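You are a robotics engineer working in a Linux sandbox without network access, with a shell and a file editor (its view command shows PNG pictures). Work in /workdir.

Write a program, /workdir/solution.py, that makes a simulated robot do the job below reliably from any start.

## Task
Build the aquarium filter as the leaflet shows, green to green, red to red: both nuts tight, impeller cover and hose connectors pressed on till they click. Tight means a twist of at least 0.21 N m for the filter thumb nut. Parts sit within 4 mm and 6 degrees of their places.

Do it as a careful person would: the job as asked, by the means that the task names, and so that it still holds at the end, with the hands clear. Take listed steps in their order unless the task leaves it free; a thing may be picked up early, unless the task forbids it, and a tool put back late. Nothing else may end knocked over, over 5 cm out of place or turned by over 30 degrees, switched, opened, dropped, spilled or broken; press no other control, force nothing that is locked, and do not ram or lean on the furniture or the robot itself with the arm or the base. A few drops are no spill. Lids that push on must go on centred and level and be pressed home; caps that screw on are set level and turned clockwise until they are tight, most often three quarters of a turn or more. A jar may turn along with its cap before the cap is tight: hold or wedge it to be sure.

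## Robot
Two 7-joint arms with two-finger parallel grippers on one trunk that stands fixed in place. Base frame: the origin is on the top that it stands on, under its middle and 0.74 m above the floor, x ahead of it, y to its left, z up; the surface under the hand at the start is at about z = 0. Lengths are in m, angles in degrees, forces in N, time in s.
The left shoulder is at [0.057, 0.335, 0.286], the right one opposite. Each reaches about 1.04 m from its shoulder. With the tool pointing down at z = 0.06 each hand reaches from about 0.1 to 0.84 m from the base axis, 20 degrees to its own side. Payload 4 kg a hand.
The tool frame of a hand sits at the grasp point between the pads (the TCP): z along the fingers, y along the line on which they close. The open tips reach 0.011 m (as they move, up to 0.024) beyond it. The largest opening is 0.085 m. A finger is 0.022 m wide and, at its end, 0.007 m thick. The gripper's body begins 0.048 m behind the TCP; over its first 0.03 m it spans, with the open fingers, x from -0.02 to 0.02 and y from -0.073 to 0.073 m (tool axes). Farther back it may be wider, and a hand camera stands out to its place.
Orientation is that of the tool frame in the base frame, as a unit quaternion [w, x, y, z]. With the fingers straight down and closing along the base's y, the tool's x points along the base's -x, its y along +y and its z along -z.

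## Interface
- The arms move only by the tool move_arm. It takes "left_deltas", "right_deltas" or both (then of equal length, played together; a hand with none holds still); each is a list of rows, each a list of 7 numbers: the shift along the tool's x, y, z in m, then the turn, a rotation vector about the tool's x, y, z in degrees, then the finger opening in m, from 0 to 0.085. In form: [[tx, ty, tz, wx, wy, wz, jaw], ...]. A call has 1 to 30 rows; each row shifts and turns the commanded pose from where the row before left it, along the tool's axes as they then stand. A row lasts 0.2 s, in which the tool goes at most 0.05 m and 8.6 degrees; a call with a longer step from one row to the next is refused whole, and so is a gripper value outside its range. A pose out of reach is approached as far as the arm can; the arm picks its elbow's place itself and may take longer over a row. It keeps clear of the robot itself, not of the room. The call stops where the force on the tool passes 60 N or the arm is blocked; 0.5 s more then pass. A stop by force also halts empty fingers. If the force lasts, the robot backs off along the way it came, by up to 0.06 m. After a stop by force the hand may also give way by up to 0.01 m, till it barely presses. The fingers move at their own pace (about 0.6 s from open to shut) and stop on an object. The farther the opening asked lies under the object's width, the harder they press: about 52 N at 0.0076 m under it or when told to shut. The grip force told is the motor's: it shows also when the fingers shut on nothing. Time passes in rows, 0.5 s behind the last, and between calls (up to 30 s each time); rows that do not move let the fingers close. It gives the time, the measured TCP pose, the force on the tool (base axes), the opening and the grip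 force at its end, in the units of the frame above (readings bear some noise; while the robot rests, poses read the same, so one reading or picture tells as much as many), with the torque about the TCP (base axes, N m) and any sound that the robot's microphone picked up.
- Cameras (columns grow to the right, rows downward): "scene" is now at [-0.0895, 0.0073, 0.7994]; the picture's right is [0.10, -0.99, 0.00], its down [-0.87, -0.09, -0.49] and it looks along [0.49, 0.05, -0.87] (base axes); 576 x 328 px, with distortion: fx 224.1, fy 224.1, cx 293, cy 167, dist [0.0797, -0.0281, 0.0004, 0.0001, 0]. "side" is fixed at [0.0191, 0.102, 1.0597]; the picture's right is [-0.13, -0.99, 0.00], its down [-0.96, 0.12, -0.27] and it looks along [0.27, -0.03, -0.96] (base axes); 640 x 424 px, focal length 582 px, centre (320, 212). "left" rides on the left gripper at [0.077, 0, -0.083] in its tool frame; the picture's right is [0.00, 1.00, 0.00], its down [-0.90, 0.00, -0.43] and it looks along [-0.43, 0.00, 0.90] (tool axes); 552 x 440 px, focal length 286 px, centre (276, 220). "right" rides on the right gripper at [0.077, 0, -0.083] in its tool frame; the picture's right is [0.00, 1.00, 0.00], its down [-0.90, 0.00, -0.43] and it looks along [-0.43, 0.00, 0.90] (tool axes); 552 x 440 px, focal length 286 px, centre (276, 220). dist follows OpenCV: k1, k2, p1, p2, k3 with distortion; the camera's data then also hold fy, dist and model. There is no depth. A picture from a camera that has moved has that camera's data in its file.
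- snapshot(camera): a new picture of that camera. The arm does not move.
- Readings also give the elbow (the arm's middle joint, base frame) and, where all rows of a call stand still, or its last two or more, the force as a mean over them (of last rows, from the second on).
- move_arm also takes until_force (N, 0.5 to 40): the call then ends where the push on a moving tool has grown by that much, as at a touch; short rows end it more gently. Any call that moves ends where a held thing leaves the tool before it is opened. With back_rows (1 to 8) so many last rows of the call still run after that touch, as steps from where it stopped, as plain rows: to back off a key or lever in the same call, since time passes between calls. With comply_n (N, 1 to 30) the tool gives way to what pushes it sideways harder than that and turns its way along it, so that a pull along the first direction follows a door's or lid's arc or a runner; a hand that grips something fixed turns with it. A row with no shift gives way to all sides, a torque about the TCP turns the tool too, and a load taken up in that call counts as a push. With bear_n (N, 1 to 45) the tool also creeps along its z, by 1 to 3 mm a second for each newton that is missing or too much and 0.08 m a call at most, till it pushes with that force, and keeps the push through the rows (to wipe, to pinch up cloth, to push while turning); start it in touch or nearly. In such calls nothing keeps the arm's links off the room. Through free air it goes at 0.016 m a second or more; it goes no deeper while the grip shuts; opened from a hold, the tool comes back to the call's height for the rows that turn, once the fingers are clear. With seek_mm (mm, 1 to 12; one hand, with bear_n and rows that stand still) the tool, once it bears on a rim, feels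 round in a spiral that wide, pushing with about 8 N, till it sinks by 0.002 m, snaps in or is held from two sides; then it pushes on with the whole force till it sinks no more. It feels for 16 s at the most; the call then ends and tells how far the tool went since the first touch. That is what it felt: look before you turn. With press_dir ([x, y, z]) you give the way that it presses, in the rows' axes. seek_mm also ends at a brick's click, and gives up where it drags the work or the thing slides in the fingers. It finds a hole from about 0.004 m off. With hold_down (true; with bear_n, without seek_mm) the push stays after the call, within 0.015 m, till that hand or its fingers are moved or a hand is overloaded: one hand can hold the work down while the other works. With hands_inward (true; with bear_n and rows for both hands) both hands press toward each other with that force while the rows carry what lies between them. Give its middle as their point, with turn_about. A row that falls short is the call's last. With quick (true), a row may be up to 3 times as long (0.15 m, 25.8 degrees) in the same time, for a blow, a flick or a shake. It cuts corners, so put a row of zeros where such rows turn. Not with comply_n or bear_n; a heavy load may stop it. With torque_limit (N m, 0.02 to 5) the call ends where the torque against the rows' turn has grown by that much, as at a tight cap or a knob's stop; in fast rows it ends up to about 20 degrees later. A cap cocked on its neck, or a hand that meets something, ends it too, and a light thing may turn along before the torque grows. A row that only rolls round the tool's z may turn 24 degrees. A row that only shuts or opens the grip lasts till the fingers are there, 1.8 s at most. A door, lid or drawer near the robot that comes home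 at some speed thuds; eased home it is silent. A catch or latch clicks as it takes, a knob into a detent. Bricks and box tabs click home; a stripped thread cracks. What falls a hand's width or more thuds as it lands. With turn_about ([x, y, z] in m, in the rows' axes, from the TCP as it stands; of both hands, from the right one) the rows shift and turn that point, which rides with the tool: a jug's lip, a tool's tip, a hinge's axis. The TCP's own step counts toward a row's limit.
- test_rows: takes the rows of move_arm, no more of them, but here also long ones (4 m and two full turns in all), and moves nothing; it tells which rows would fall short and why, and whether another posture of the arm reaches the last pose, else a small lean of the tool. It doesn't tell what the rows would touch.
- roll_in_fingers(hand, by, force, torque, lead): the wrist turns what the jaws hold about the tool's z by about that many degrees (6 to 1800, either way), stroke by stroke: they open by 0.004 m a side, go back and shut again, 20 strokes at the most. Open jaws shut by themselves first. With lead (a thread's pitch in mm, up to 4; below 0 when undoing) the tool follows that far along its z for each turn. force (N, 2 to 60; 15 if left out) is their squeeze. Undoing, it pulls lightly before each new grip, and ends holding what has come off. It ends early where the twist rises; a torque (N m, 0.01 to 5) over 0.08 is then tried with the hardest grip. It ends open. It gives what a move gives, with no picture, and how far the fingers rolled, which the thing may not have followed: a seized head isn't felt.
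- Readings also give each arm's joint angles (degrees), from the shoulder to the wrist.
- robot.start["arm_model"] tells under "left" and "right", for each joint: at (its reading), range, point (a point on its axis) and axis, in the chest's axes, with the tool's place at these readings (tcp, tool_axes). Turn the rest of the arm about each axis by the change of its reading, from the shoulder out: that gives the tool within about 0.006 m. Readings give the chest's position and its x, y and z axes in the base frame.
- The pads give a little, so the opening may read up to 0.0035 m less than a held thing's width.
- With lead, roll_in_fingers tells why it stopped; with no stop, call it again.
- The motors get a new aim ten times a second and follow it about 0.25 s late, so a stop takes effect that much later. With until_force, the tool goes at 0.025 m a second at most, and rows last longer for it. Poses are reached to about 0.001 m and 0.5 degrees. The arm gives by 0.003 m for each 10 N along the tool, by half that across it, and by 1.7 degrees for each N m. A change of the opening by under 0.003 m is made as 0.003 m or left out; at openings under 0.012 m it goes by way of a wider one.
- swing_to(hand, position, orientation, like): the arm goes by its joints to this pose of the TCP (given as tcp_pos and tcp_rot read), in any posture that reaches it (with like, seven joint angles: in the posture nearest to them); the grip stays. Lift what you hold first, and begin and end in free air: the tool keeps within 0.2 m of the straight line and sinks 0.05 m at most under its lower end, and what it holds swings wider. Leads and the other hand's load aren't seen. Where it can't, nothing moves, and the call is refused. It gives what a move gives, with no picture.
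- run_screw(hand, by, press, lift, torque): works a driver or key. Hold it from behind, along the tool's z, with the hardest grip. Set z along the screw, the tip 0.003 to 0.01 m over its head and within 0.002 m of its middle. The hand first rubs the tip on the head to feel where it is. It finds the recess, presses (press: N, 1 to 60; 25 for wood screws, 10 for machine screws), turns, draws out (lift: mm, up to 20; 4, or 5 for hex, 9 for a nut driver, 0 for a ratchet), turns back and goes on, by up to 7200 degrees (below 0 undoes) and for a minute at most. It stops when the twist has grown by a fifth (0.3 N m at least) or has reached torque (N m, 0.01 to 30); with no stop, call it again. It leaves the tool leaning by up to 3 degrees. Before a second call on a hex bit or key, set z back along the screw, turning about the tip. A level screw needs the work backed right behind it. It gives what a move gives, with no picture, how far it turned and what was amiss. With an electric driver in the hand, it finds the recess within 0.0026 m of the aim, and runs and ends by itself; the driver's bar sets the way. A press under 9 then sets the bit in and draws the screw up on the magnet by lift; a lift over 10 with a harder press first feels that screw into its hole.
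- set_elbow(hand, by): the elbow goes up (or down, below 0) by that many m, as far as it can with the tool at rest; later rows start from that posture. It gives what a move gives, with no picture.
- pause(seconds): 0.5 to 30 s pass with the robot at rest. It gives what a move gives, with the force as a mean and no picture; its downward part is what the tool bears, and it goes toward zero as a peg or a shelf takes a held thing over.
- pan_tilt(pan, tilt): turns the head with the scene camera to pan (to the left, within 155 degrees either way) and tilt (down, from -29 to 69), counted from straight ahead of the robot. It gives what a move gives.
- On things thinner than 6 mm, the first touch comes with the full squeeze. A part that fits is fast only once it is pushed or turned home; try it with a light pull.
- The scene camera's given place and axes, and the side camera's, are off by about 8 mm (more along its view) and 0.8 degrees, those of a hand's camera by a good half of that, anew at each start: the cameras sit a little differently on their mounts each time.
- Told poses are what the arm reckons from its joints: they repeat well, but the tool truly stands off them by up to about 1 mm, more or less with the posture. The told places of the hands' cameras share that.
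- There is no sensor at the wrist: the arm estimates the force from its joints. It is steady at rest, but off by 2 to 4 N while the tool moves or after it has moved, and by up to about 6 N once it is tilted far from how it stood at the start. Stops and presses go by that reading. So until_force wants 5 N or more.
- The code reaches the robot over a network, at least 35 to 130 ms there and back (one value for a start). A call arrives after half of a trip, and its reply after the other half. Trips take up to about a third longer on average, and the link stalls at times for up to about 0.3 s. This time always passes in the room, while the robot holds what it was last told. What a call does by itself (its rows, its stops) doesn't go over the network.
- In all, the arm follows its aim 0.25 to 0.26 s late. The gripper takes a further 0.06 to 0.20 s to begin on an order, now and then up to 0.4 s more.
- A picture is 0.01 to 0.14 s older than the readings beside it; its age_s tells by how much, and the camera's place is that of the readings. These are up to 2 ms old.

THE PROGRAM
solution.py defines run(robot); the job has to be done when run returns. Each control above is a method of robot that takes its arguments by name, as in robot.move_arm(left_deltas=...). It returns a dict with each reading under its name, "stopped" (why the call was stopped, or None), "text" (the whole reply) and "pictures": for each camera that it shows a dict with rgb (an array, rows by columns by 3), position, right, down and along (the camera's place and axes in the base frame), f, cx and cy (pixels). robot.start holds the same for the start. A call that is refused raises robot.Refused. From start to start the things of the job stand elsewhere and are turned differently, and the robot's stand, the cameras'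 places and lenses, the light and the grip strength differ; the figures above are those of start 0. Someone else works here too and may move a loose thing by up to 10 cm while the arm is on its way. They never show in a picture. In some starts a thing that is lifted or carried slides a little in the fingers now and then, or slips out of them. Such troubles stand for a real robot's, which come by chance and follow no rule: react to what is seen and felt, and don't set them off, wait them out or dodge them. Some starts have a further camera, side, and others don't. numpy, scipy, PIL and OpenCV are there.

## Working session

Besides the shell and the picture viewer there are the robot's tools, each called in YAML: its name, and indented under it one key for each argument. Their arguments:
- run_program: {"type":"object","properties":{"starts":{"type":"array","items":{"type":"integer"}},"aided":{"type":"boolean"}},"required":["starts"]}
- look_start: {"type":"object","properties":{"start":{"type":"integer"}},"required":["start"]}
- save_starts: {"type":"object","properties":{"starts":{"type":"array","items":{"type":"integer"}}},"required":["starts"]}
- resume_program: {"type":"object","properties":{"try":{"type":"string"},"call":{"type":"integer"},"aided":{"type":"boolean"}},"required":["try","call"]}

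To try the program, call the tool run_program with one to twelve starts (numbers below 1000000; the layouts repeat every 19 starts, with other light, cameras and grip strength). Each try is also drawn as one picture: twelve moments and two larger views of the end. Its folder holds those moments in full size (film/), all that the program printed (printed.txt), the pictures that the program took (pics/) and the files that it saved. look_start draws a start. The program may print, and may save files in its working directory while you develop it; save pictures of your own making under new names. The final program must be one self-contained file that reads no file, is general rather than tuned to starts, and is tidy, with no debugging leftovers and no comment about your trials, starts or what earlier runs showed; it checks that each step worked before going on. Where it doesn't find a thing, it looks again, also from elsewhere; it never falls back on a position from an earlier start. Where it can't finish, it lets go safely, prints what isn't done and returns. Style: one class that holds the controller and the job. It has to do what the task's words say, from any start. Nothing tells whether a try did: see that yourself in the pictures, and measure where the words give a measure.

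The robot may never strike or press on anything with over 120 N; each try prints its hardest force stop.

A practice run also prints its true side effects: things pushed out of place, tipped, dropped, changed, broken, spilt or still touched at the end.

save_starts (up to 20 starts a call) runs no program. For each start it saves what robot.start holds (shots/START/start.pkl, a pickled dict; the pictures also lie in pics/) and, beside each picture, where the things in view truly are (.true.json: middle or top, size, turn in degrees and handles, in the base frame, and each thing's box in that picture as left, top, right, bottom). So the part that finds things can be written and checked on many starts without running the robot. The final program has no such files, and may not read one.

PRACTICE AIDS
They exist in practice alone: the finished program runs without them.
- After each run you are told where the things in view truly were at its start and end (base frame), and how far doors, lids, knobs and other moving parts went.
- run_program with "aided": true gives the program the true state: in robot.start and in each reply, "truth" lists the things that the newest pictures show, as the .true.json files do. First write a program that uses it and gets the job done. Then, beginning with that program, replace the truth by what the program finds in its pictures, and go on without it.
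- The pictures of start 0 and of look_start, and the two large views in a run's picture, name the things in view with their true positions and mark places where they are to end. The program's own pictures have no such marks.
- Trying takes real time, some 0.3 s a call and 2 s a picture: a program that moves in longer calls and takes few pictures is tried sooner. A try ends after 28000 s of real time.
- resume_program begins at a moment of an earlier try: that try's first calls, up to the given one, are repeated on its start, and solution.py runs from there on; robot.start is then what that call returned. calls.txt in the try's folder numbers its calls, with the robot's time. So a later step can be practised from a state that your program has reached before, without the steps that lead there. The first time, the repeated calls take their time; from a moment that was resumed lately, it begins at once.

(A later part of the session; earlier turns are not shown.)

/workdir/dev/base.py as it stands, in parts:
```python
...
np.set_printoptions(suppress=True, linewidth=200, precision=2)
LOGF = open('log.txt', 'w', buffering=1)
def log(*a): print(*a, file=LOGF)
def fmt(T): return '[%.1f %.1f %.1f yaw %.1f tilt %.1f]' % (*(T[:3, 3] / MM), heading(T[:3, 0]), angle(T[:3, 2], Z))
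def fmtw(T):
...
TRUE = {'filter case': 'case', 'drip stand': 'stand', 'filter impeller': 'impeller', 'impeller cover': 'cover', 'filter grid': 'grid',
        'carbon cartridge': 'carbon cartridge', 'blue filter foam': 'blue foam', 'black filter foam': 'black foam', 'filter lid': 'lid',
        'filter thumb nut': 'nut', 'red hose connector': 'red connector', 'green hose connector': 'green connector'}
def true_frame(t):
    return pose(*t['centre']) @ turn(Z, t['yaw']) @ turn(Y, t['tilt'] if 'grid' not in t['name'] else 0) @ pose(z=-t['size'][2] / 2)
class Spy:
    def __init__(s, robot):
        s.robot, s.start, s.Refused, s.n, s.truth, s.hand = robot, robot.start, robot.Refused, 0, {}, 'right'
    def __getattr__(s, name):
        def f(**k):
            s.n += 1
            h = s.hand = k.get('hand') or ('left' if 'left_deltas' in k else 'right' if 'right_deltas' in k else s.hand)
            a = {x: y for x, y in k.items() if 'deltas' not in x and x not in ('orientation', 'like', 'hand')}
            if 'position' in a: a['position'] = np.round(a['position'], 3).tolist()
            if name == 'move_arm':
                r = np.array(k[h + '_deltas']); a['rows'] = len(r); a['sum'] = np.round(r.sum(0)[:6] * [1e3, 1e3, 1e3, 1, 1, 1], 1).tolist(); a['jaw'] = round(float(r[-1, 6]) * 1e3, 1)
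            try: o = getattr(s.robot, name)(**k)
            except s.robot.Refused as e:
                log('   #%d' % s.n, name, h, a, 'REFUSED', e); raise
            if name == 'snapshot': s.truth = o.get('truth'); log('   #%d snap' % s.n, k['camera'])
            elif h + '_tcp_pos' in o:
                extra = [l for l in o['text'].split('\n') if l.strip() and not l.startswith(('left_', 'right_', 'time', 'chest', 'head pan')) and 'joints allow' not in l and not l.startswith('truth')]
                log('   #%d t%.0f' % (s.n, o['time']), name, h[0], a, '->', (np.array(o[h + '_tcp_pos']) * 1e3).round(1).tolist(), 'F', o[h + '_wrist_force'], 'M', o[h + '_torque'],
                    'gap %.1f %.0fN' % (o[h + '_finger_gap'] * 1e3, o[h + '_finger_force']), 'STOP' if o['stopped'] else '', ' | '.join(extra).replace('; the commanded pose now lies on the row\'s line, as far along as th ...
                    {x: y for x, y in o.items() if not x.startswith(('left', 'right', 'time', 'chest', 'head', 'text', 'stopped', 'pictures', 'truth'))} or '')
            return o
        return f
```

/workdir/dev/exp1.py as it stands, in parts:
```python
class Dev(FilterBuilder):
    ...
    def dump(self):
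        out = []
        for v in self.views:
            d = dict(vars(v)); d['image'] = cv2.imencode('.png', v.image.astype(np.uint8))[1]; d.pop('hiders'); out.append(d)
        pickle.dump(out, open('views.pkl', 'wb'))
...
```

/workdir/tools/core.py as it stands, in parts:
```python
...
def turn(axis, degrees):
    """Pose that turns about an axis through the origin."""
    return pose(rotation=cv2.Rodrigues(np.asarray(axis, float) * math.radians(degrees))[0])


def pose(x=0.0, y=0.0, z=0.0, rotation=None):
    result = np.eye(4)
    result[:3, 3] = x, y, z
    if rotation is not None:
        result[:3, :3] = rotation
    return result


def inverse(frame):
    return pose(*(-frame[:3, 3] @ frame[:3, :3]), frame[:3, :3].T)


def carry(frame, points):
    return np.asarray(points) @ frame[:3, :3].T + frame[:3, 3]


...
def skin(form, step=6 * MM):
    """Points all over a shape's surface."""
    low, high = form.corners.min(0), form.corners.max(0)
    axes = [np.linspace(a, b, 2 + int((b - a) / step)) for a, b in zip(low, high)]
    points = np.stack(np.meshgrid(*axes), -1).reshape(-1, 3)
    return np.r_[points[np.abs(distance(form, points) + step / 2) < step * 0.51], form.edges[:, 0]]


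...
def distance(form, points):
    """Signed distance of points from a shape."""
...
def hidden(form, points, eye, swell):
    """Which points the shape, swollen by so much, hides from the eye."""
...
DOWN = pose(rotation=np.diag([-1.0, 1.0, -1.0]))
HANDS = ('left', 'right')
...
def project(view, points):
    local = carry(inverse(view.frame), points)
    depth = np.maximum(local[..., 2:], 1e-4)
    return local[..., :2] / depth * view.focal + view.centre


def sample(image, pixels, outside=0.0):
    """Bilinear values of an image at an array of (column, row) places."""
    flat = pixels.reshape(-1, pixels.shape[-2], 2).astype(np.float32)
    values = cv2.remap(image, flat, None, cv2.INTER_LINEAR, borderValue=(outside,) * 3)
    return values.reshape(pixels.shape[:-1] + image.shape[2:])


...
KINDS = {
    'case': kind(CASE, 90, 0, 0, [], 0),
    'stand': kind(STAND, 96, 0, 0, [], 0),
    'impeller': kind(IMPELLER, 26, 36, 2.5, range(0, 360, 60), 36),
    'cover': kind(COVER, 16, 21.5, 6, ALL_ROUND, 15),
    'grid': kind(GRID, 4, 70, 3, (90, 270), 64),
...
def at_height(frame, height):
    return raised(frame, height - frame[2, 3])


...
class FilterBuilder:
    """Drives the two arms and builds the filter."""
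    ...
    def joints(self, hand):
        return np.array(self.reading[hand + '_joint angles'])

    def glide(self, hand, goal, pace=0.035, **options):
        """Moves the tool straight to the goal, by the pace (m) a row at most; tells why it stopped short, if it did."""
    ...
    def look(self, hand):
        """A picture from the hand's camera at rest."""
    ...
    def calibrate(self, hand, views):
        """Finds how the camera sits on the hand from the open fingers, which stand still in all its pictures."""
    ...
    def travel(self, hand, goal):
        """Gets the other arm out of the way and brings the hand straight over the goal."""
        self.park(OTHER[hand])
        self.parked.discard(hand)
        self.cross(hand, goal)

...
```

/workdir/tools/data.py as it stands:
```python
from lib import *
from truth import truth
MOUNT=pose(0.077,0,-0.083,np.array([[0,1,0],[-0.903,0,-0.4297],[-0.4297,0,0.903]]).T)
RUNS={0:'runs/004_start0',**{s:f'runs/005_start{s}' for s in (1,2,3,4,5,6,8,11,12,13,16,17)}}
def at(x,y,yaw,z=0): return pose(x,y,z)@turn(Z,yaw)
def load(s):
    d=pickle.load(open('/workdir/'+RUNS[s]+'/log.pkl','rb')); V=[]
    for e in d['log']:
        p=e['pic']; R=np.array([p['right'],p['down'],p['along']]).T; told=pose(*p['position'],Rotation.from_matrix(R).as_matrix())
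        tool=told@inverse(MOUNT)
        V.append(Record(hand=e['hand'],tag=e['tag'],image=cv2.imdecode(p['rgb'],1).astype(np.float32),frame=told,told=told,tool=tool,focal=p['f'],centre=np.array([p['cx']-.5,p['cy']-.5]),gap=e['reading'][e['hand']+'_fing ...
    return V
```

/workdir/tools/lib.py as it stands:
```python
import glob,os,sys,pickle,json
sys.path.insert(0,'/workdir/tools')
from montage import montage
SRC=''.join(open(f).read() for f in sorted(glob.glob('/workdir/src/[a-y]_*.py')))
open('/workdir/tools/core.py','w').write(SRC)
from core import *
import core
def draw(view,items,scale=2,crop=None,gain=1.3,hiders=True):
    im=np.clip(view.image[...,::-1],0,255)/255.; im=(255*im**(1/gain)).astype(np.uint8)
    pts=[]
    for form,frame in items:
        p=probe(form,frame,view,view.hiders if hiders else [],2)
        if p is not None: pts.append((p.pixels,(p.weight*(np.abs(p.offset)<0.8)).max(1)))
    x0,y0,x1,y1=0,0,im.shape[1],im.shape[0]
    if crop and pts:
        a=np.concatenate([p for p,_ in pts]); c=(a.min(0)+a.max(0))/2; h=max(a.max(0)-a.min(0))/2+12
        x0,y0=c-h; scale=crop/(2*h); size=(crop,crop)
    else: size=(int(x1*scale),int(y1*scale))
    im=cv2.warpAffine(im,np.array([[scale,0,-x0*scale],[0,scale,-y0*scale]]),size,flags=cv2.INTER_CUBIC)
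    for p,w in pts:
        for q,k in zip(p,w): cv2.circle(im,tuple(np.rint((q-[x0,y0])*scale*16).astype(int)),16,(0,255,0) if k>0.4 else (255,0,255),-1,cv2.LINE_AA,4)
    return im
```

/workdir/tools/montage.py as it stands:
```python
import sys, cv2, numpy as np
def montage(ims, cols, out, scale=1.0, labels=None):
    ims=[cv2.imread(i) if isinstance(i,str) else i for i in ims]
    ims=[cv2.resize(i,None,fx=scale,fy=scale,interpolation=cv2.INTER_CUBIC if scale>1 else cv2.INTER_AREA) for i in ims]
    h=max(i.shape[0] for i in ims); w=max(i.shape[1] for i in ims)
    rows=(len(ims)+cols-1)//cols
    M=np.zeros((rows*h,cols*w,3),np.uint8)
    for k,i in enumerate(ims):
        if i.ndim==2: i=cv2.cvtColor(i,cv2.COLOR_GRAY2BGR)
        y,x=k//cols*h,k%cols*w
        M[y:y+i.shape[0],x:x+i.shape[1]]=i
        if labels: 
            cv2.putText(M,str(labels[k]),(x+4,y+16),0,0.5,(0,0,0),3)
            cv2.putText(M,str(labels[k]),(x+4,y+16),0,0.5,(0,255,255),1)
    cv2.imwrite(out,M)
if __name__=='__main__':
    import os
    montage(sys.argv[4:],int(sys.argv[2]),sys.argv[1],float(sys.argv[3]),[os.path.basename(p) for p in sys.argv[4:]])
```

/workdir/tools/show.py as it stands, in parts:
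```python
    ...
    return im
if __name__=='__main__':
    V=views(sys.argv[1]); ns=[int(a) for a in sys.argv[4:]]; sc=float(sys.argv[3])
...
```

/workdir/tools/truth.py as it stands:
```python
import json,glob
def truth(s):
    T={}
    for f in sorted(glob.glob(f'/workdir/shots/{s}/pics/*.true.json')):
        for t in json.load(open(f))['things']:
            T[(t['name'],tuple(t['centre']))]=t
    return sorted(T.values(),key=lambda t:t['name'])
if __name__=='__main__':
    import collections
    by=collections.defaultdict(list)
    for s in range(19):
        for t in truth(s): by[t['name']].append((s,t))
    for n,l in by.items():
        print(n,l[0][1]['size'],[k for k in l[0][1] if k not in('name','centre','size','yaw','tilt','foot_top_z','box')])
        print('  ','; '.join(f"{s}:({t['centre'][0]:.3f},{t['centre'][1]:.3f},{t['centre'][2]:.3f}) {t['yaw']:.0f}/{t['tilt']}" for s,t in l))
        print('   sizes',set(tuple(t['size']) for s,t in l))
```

View /workdir/view/a.png

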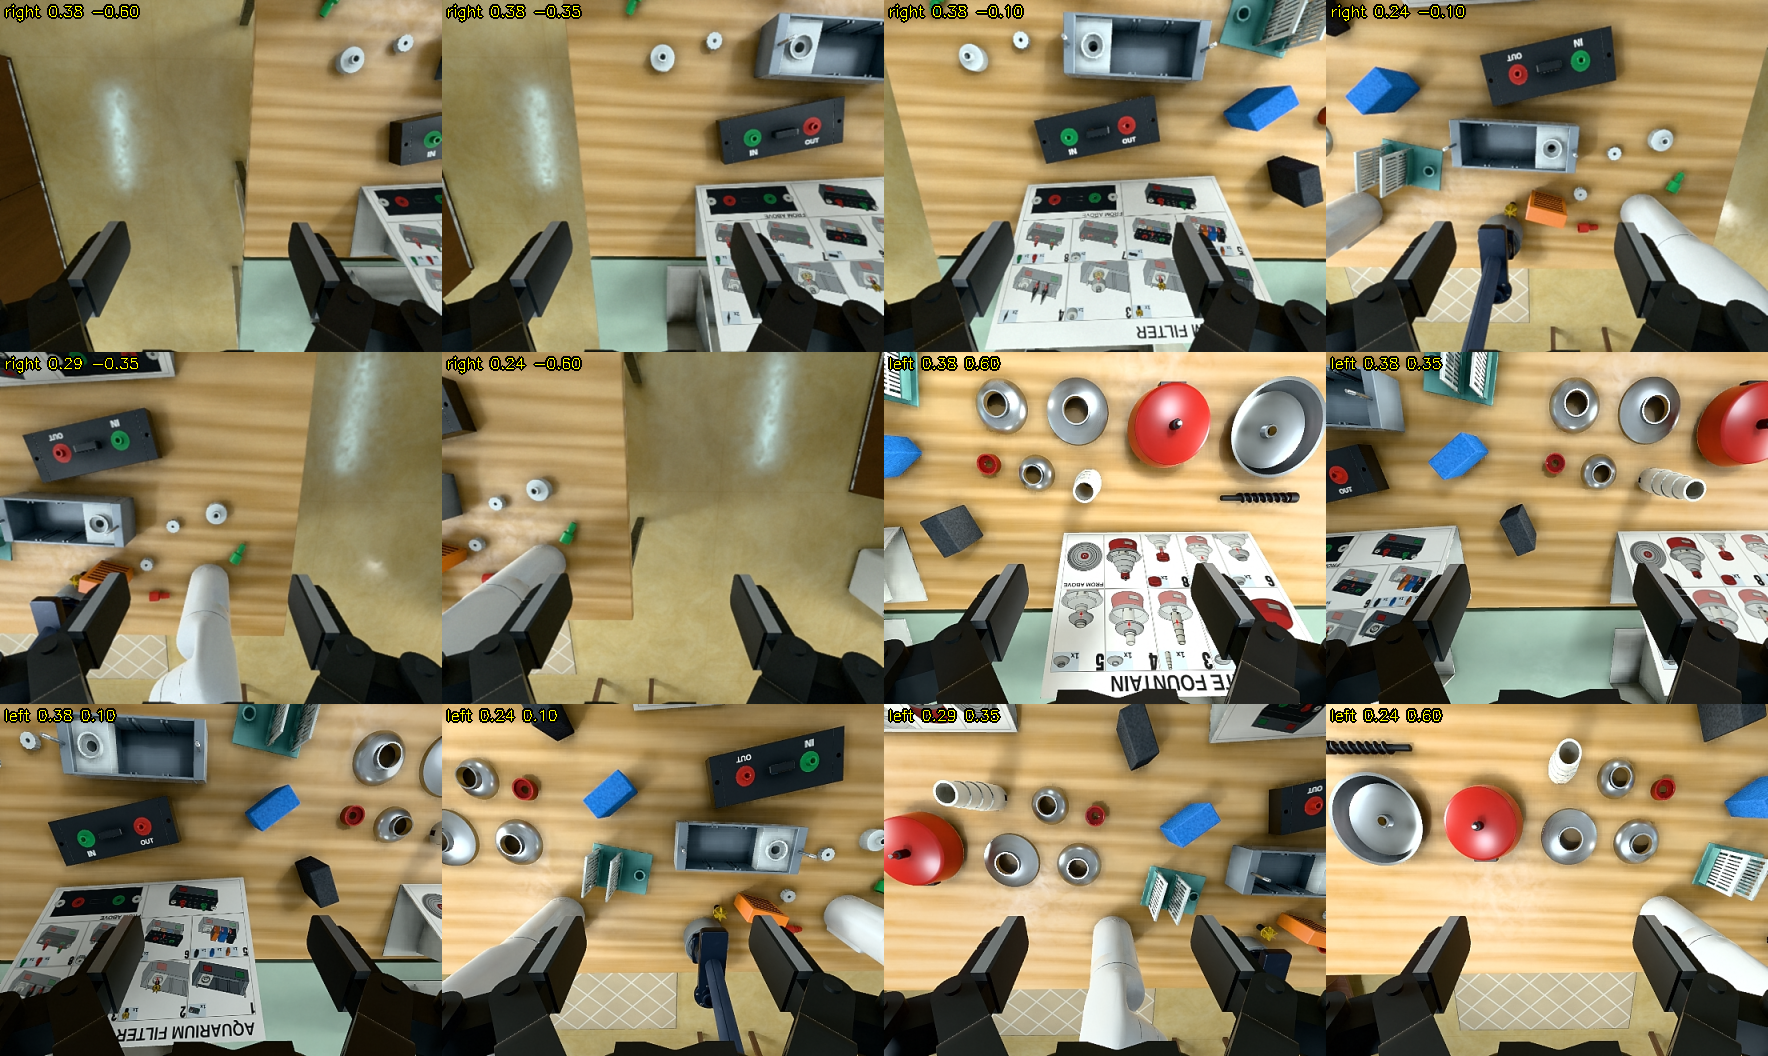

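```bash
cd /workdir && cat > tools/col1.py <<'E'
from data import *
exec(open('/workdir/dev/base.py').read().split("def fmt(")[0].replace("LOGF = open('log.txt', 'w', buffering=1)","LOGF=sys.stdout")); src=open('/workdir/dev/base.py').read(); exec(src[src.index('def fmt('):src.index('class Spy')])
def survey(s):
    V=[v for v in load(s) if v.tag=='survey']
    b=FilterBuilder.__new__(FilterBuilder); b.mount={}; b.lens={}
    for v in V: v.mount=core.MOUNT
    for h in HANDS: b.calibrate(h,[v for v in V if v.hand==h])
    return V
if __name__=='__main__':
    out={}
    for s in RUNS:
        V=survey(s); P=[(TRUE[t['name']],true_frame(t)) for t in truth(s) if t['name'] in TRUE]
        for v in V:
            hsv=cv2.cvtColor(v.image/255,cv2.COLOR_RGB2HSV); m=(hsv[...,0]>25)&(hsv[...,0]<45)&(hsv[...,1]>0.3)&(hsv[...,1]<0.8)&(hsv[...,2]>0.25)
            v.wood=np.median(v.image[m],0)
            for n,f in P:
                sort=KINDS[n]; p=sort.skin[distance(sort.form,sort.skin)<-0.0015] if n!='grid' else sort.skin
                p=carry(f,p); px=project(v,p); ok=((px>2)&(px<2*v.centre-2)).all(1)
                for form,pl in v.hiders+[(KINDS[a].form,b) for a,b in P if b is not f]:
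                    if ok.any(): ok[ok]=~hidden(form,carry(inverse(pl),p[ok]),carry(inverse(pl),v.frame[:3,3]),0.003)
                if ok.sum()>5: c=sample(v.image,px[ok][:300][None])[0]; out.setdefault(n,[]).append((s,v.hand,c,v.wood))
            g=np.stack(np.meshgrid(np.arange(0.0,0.5,0.01),np.arange(-0.38,0.38,0.01),[0]),-1).reshape(-1,3); px=project(v,g); ok=((px>2)&(px<2*v.centre-2)).all(1)&(px[:,1]<250)
            for form,pl in v.hiders+[(KINDS[a].form,b) for a,b in P]:
                if ok.any(): ok[ok]=~hidden(form,carry(inverse(pl),g[ok]),carry(inverse(pl),v.frame[:3,3]),0.006)
            if ok.any(): out.setdefault('wood',[]).append((s,v.hand,sample(v.image,px[ok][None])[0],v.wood))
        print(s,[ (v.wood.astype(int).tolist()) for v in V[1::2]],[int(v.image.mean()) for v in V])
    pickle.dump(out,open('/tmp/col.pkl','wb'))
E
cd tools && OMP_NUM_THREADS=1 python3 col1.py && cat > /tmp/c2.py <<'E'
import sys; sys.path.insert(0,'/workdir/tools')
from lib import *
out=pickle.load(open('/tmp/col.pkl','rb')); ims=[]
REF=np.array([205,160,95.])
for n,L in out.items():
    c=np.concatenate([x[2]*REF/x[3] for x in L]).astype(np.float32); hsv=cv2.cvtColor(c[None]/255,cv2.COLOR_RGB2HSV)[0]
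    im=np.full((300,560,3),90,np.uint8)
    for a in range(0,361,30): cv2.line(im,(a,0),(a,299),(60,60,60))
    for a in range(0,300,30): cv2.line(im,(0,a),(559,a),(60,60,60))
    x=((hsv[:,0]+30)%360).astype(int); y=np.clip((1-hsv[:,1])*299,0,299).astype(int); col=np.clip(c[:,::-1],0,255)
    xv=np.clip(370+hsv[:,2]*150,0,559).astype(int)
    for dx in (0,1) if len(c)<20000 else (0,):
        im[y,x+dx]=col; im[y,np.minimum(xv+dx,559)]=(255,255,255)
    ims.append(im)
montage(ims,3,'/workdir/view/a.png',1,list(out))
E
python3 /tmp/c2.py
```

```text
0 [[137, 109, 64], [165, 125, 75], [166, 130, 81], [187, 147, 90], [155, 121, 72], [185, 147, 93]] [86, 89, 102, 98, 101, 110, 118, 109, 97, 91, 104, 115]
1 [[168, 135, 82], [178, 144, 89], [185, 156, 98], [205, 158, 94], [190, 152, 89], [211, 167, 103]] [95, 100, 114, 108, 113, 116, 150, 123, 110, 110, 115, 136]
2 [[151, 123, 72], [174, 142, 87], [156, 128, 75], [196, 158, 101], [195, 159, 102], [232, 189, 124]] [104, 104, 116, 114, 106, 102, 150, 133, 135, 131, 156, 152]
3 [[164, 138, 90], [176, 147, 93], [169, 144, 98], [199, 167, 109], [171, 141, 90], [201, 170, 115]] [102, 104, 115, 121, 126, 122, 147, 134, 112, 119, 132, 140]
4 [[194, 156, 96], [218, 173, 112], [190, 158, 101], [241, 184, 117], [227, 181, 116], [230, 179, 123]] [126, 132, 135, 137, 135, 128, 150, 147, 123, 134, 131, 147]
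5 [[185, 155, 98], [197, 161, 101], [173, 151, 98], [222, 194, 127], [191, 167, 109], [228, 203, 138]] [115, 126, 128, 124, 124, 121, 165, 155, 128, 129, 155, 169]
6 [[184, 148, 88], [191, 146, 89], [169, 135, 83], [188, 144, 85], [188, 152, 90], [210, 170, 107]] [106, 110, 96, 108, 109, 104, 152, 112, 114, 113, 130, 139]
8 [[152, 125, 84], [168, 136, 92], [180, 151, 105], [185, 146, 92], [159, 131, 85], [196, 158, 105]] [97, 99, 122, 112, 97, 118, 124, 122, 101, 100, 118, 127]
11 [[179, 148, 94], [181, 151, 98], [177, 148, 97], [192, 160, 105], [179, 148, 97], [227, 190, 127]] [109, 118, 135, 127, 114, 119, 155, 127, 101, 117, 125, 149]
12 [[174, 144, 95], [207, 170, 113], [175, 149, 102], [188, 150, 96], [178, 148, 96], [209, 171, 113]] [101, 106, 136, 139, 117, 134, 142, 123, 121, 119, 126, 139]
13 [[185, 141, 84], [197, 156, 100], [179, 143, 91], [247, 186, 114], [232, 181, 114], [250, 198, 127]] [122, 124, 133, 120, 115, 114, 168, 163, 139, 148, 152, 165]
16 [[163, 132, 80], [182, 143, 86], [167, 139, 88], [195, 146, 84], [170, 133, 78], [206, 161, 102]] [102, 108, 99, 116, 108, 112, 129, 123, 110, 109, 118, 133]
17 [[184, 147, 89], [170, 137, 86], [166, 140, 90], [205, 158, 97], [198, 159, 97], [218, 173, 114]] [102, 111, 105, 105, 111, 108, 151, 123, 118, 122, 125, 141]
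```

View /workdir/view/a.png

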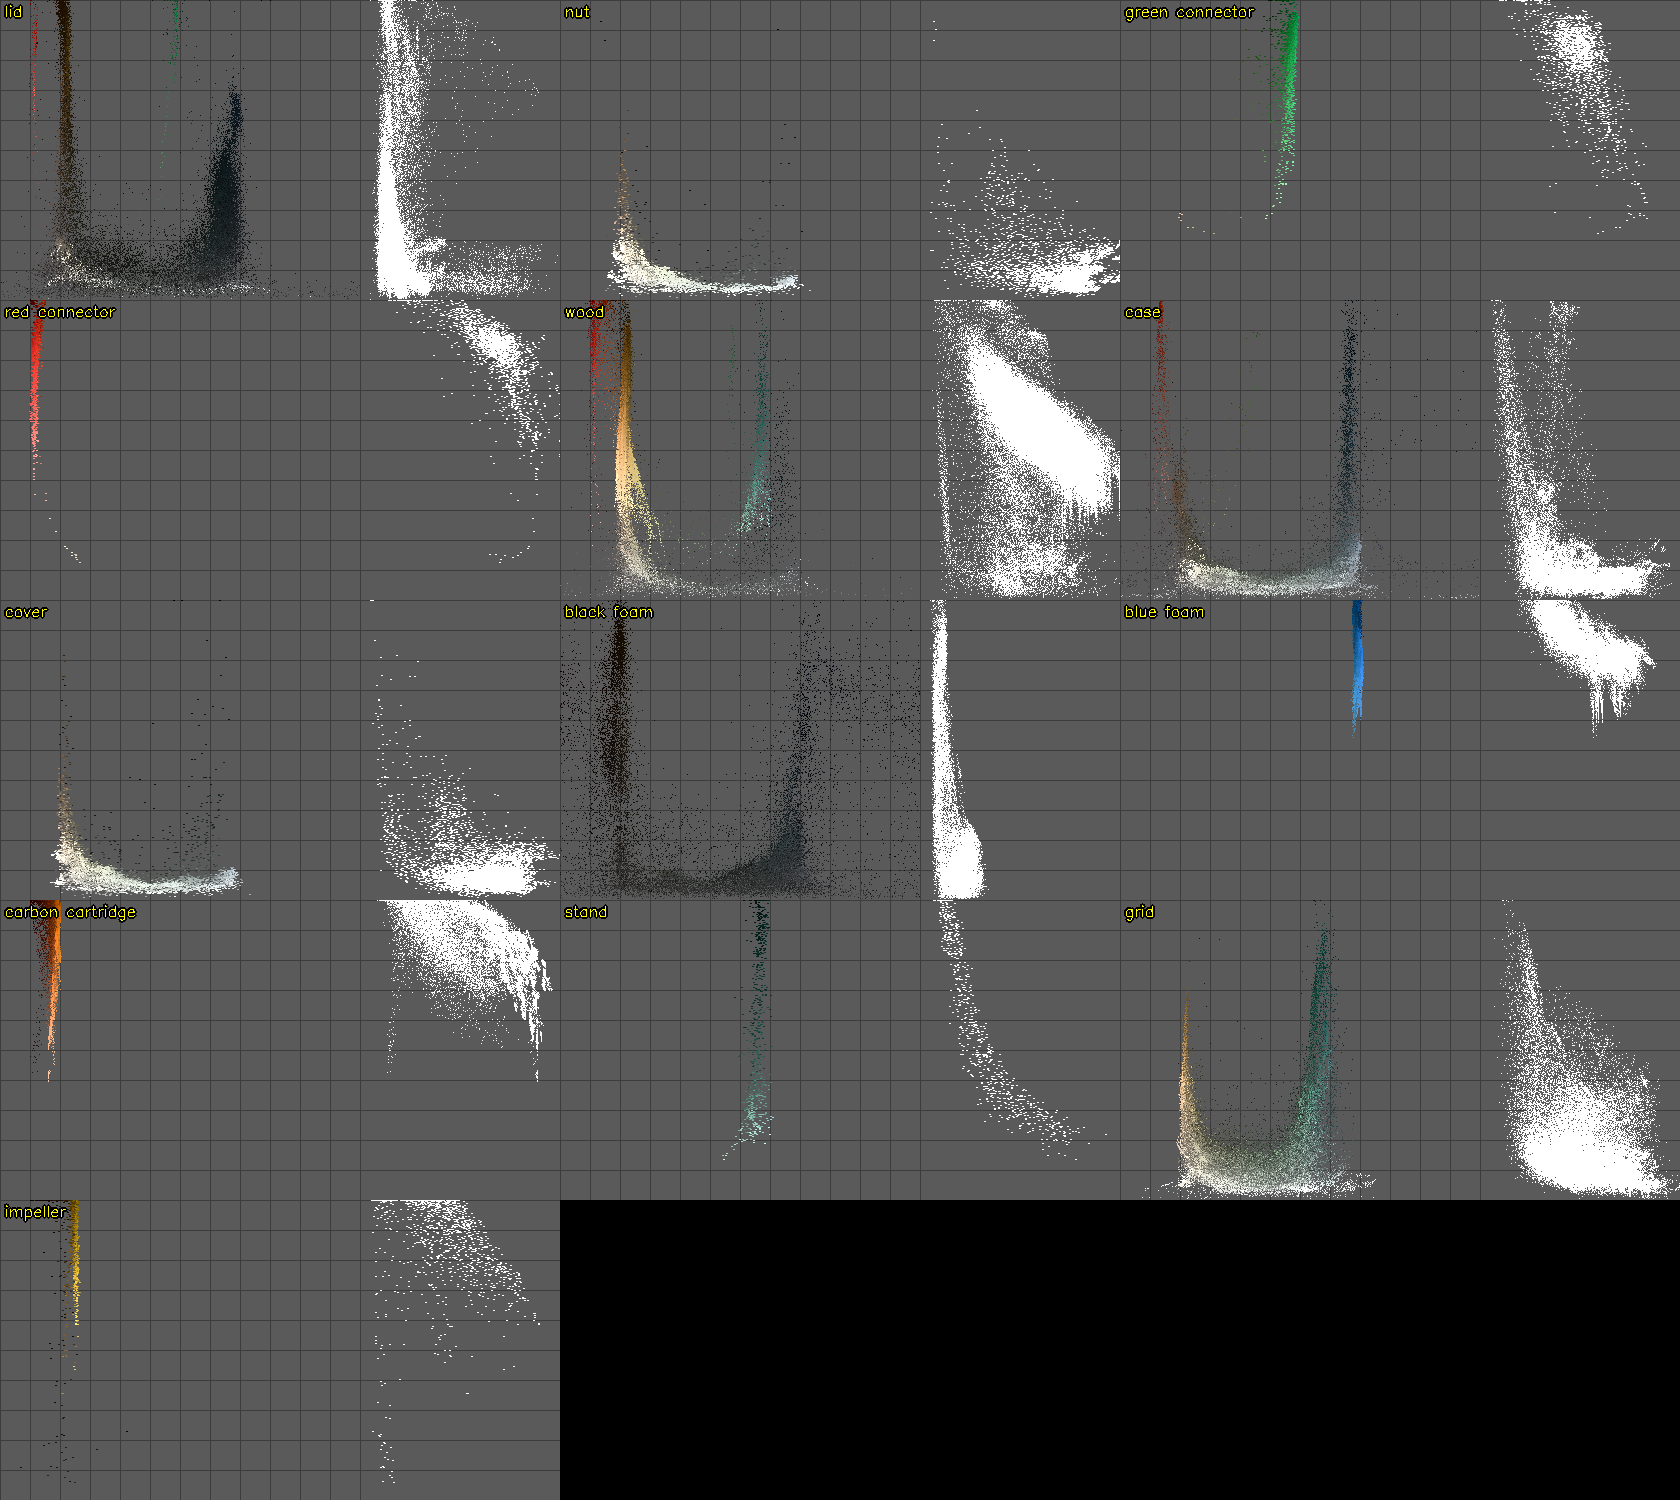

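```bash
cd /workdir && cat > dev/collect2.py <<'E'
SPOTS = [(0.25, 0.65, 180), (0.35, 0.7, -90), (0.3, 0.45, 0), (0.25, 0.12, 0), (0.35, 0.0, 90), (0.25, 0.12, 180), (0.55, 0.12, 180), (0.55, 0.45, 180), (0.3, 0.38, 180)]
def run(robot):
    d = FilterBuilder(Spy(robot)); out = []
    for hand in HANDS: d.glide(hand, at_height(d.aims[hand], 0.42))
    for hand, s in (('right', -1), ('left', 1)):
        for x, y, yaw in SPOTS:
            try: d.travel(hand, pose(x, s * y, 0.42) @ turn(Z, s * yaw) @ DOWN)
            except RuntimeError as e: print(hand, x, y, yaw, e); continue
            v = dict(vars(d.look(hand))); v['image'] = cv2.imencode('.png', v['image'].astype(np.uint8))[1]; v.pop('hiders')
            v['truth'] = d.robot.truth; v['joints'] = {h: d.joints(h) for h in HANDS}; v['spot'] = (x, y, yaw); out.append(v)
    pickle.dump(dict(views=out, start={k: v for k, v in robot.start.items() if k != 'pictures'}), open('survey.pkl', 'wb'))
E
python3 tools/build.py dev/base.py dev/collect2.py && cat tools/build.py
```

```text
737 lines
import glob,sys
src=''.join(open(f).read() for f in sorted(glob.glob('/workdir/src/[a-y]_*.py')))
if len(sys.argv)>1:
    for f in sys.argv[1:]: src+='\n\n'+open(f).read()
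else: src+=open('/workdir/src/z_run.py').read()
open('/workdir/solution.py','w').write(src); compile(src,'solution.py','exec'); print(len(src.splitlines()),'lines')
```

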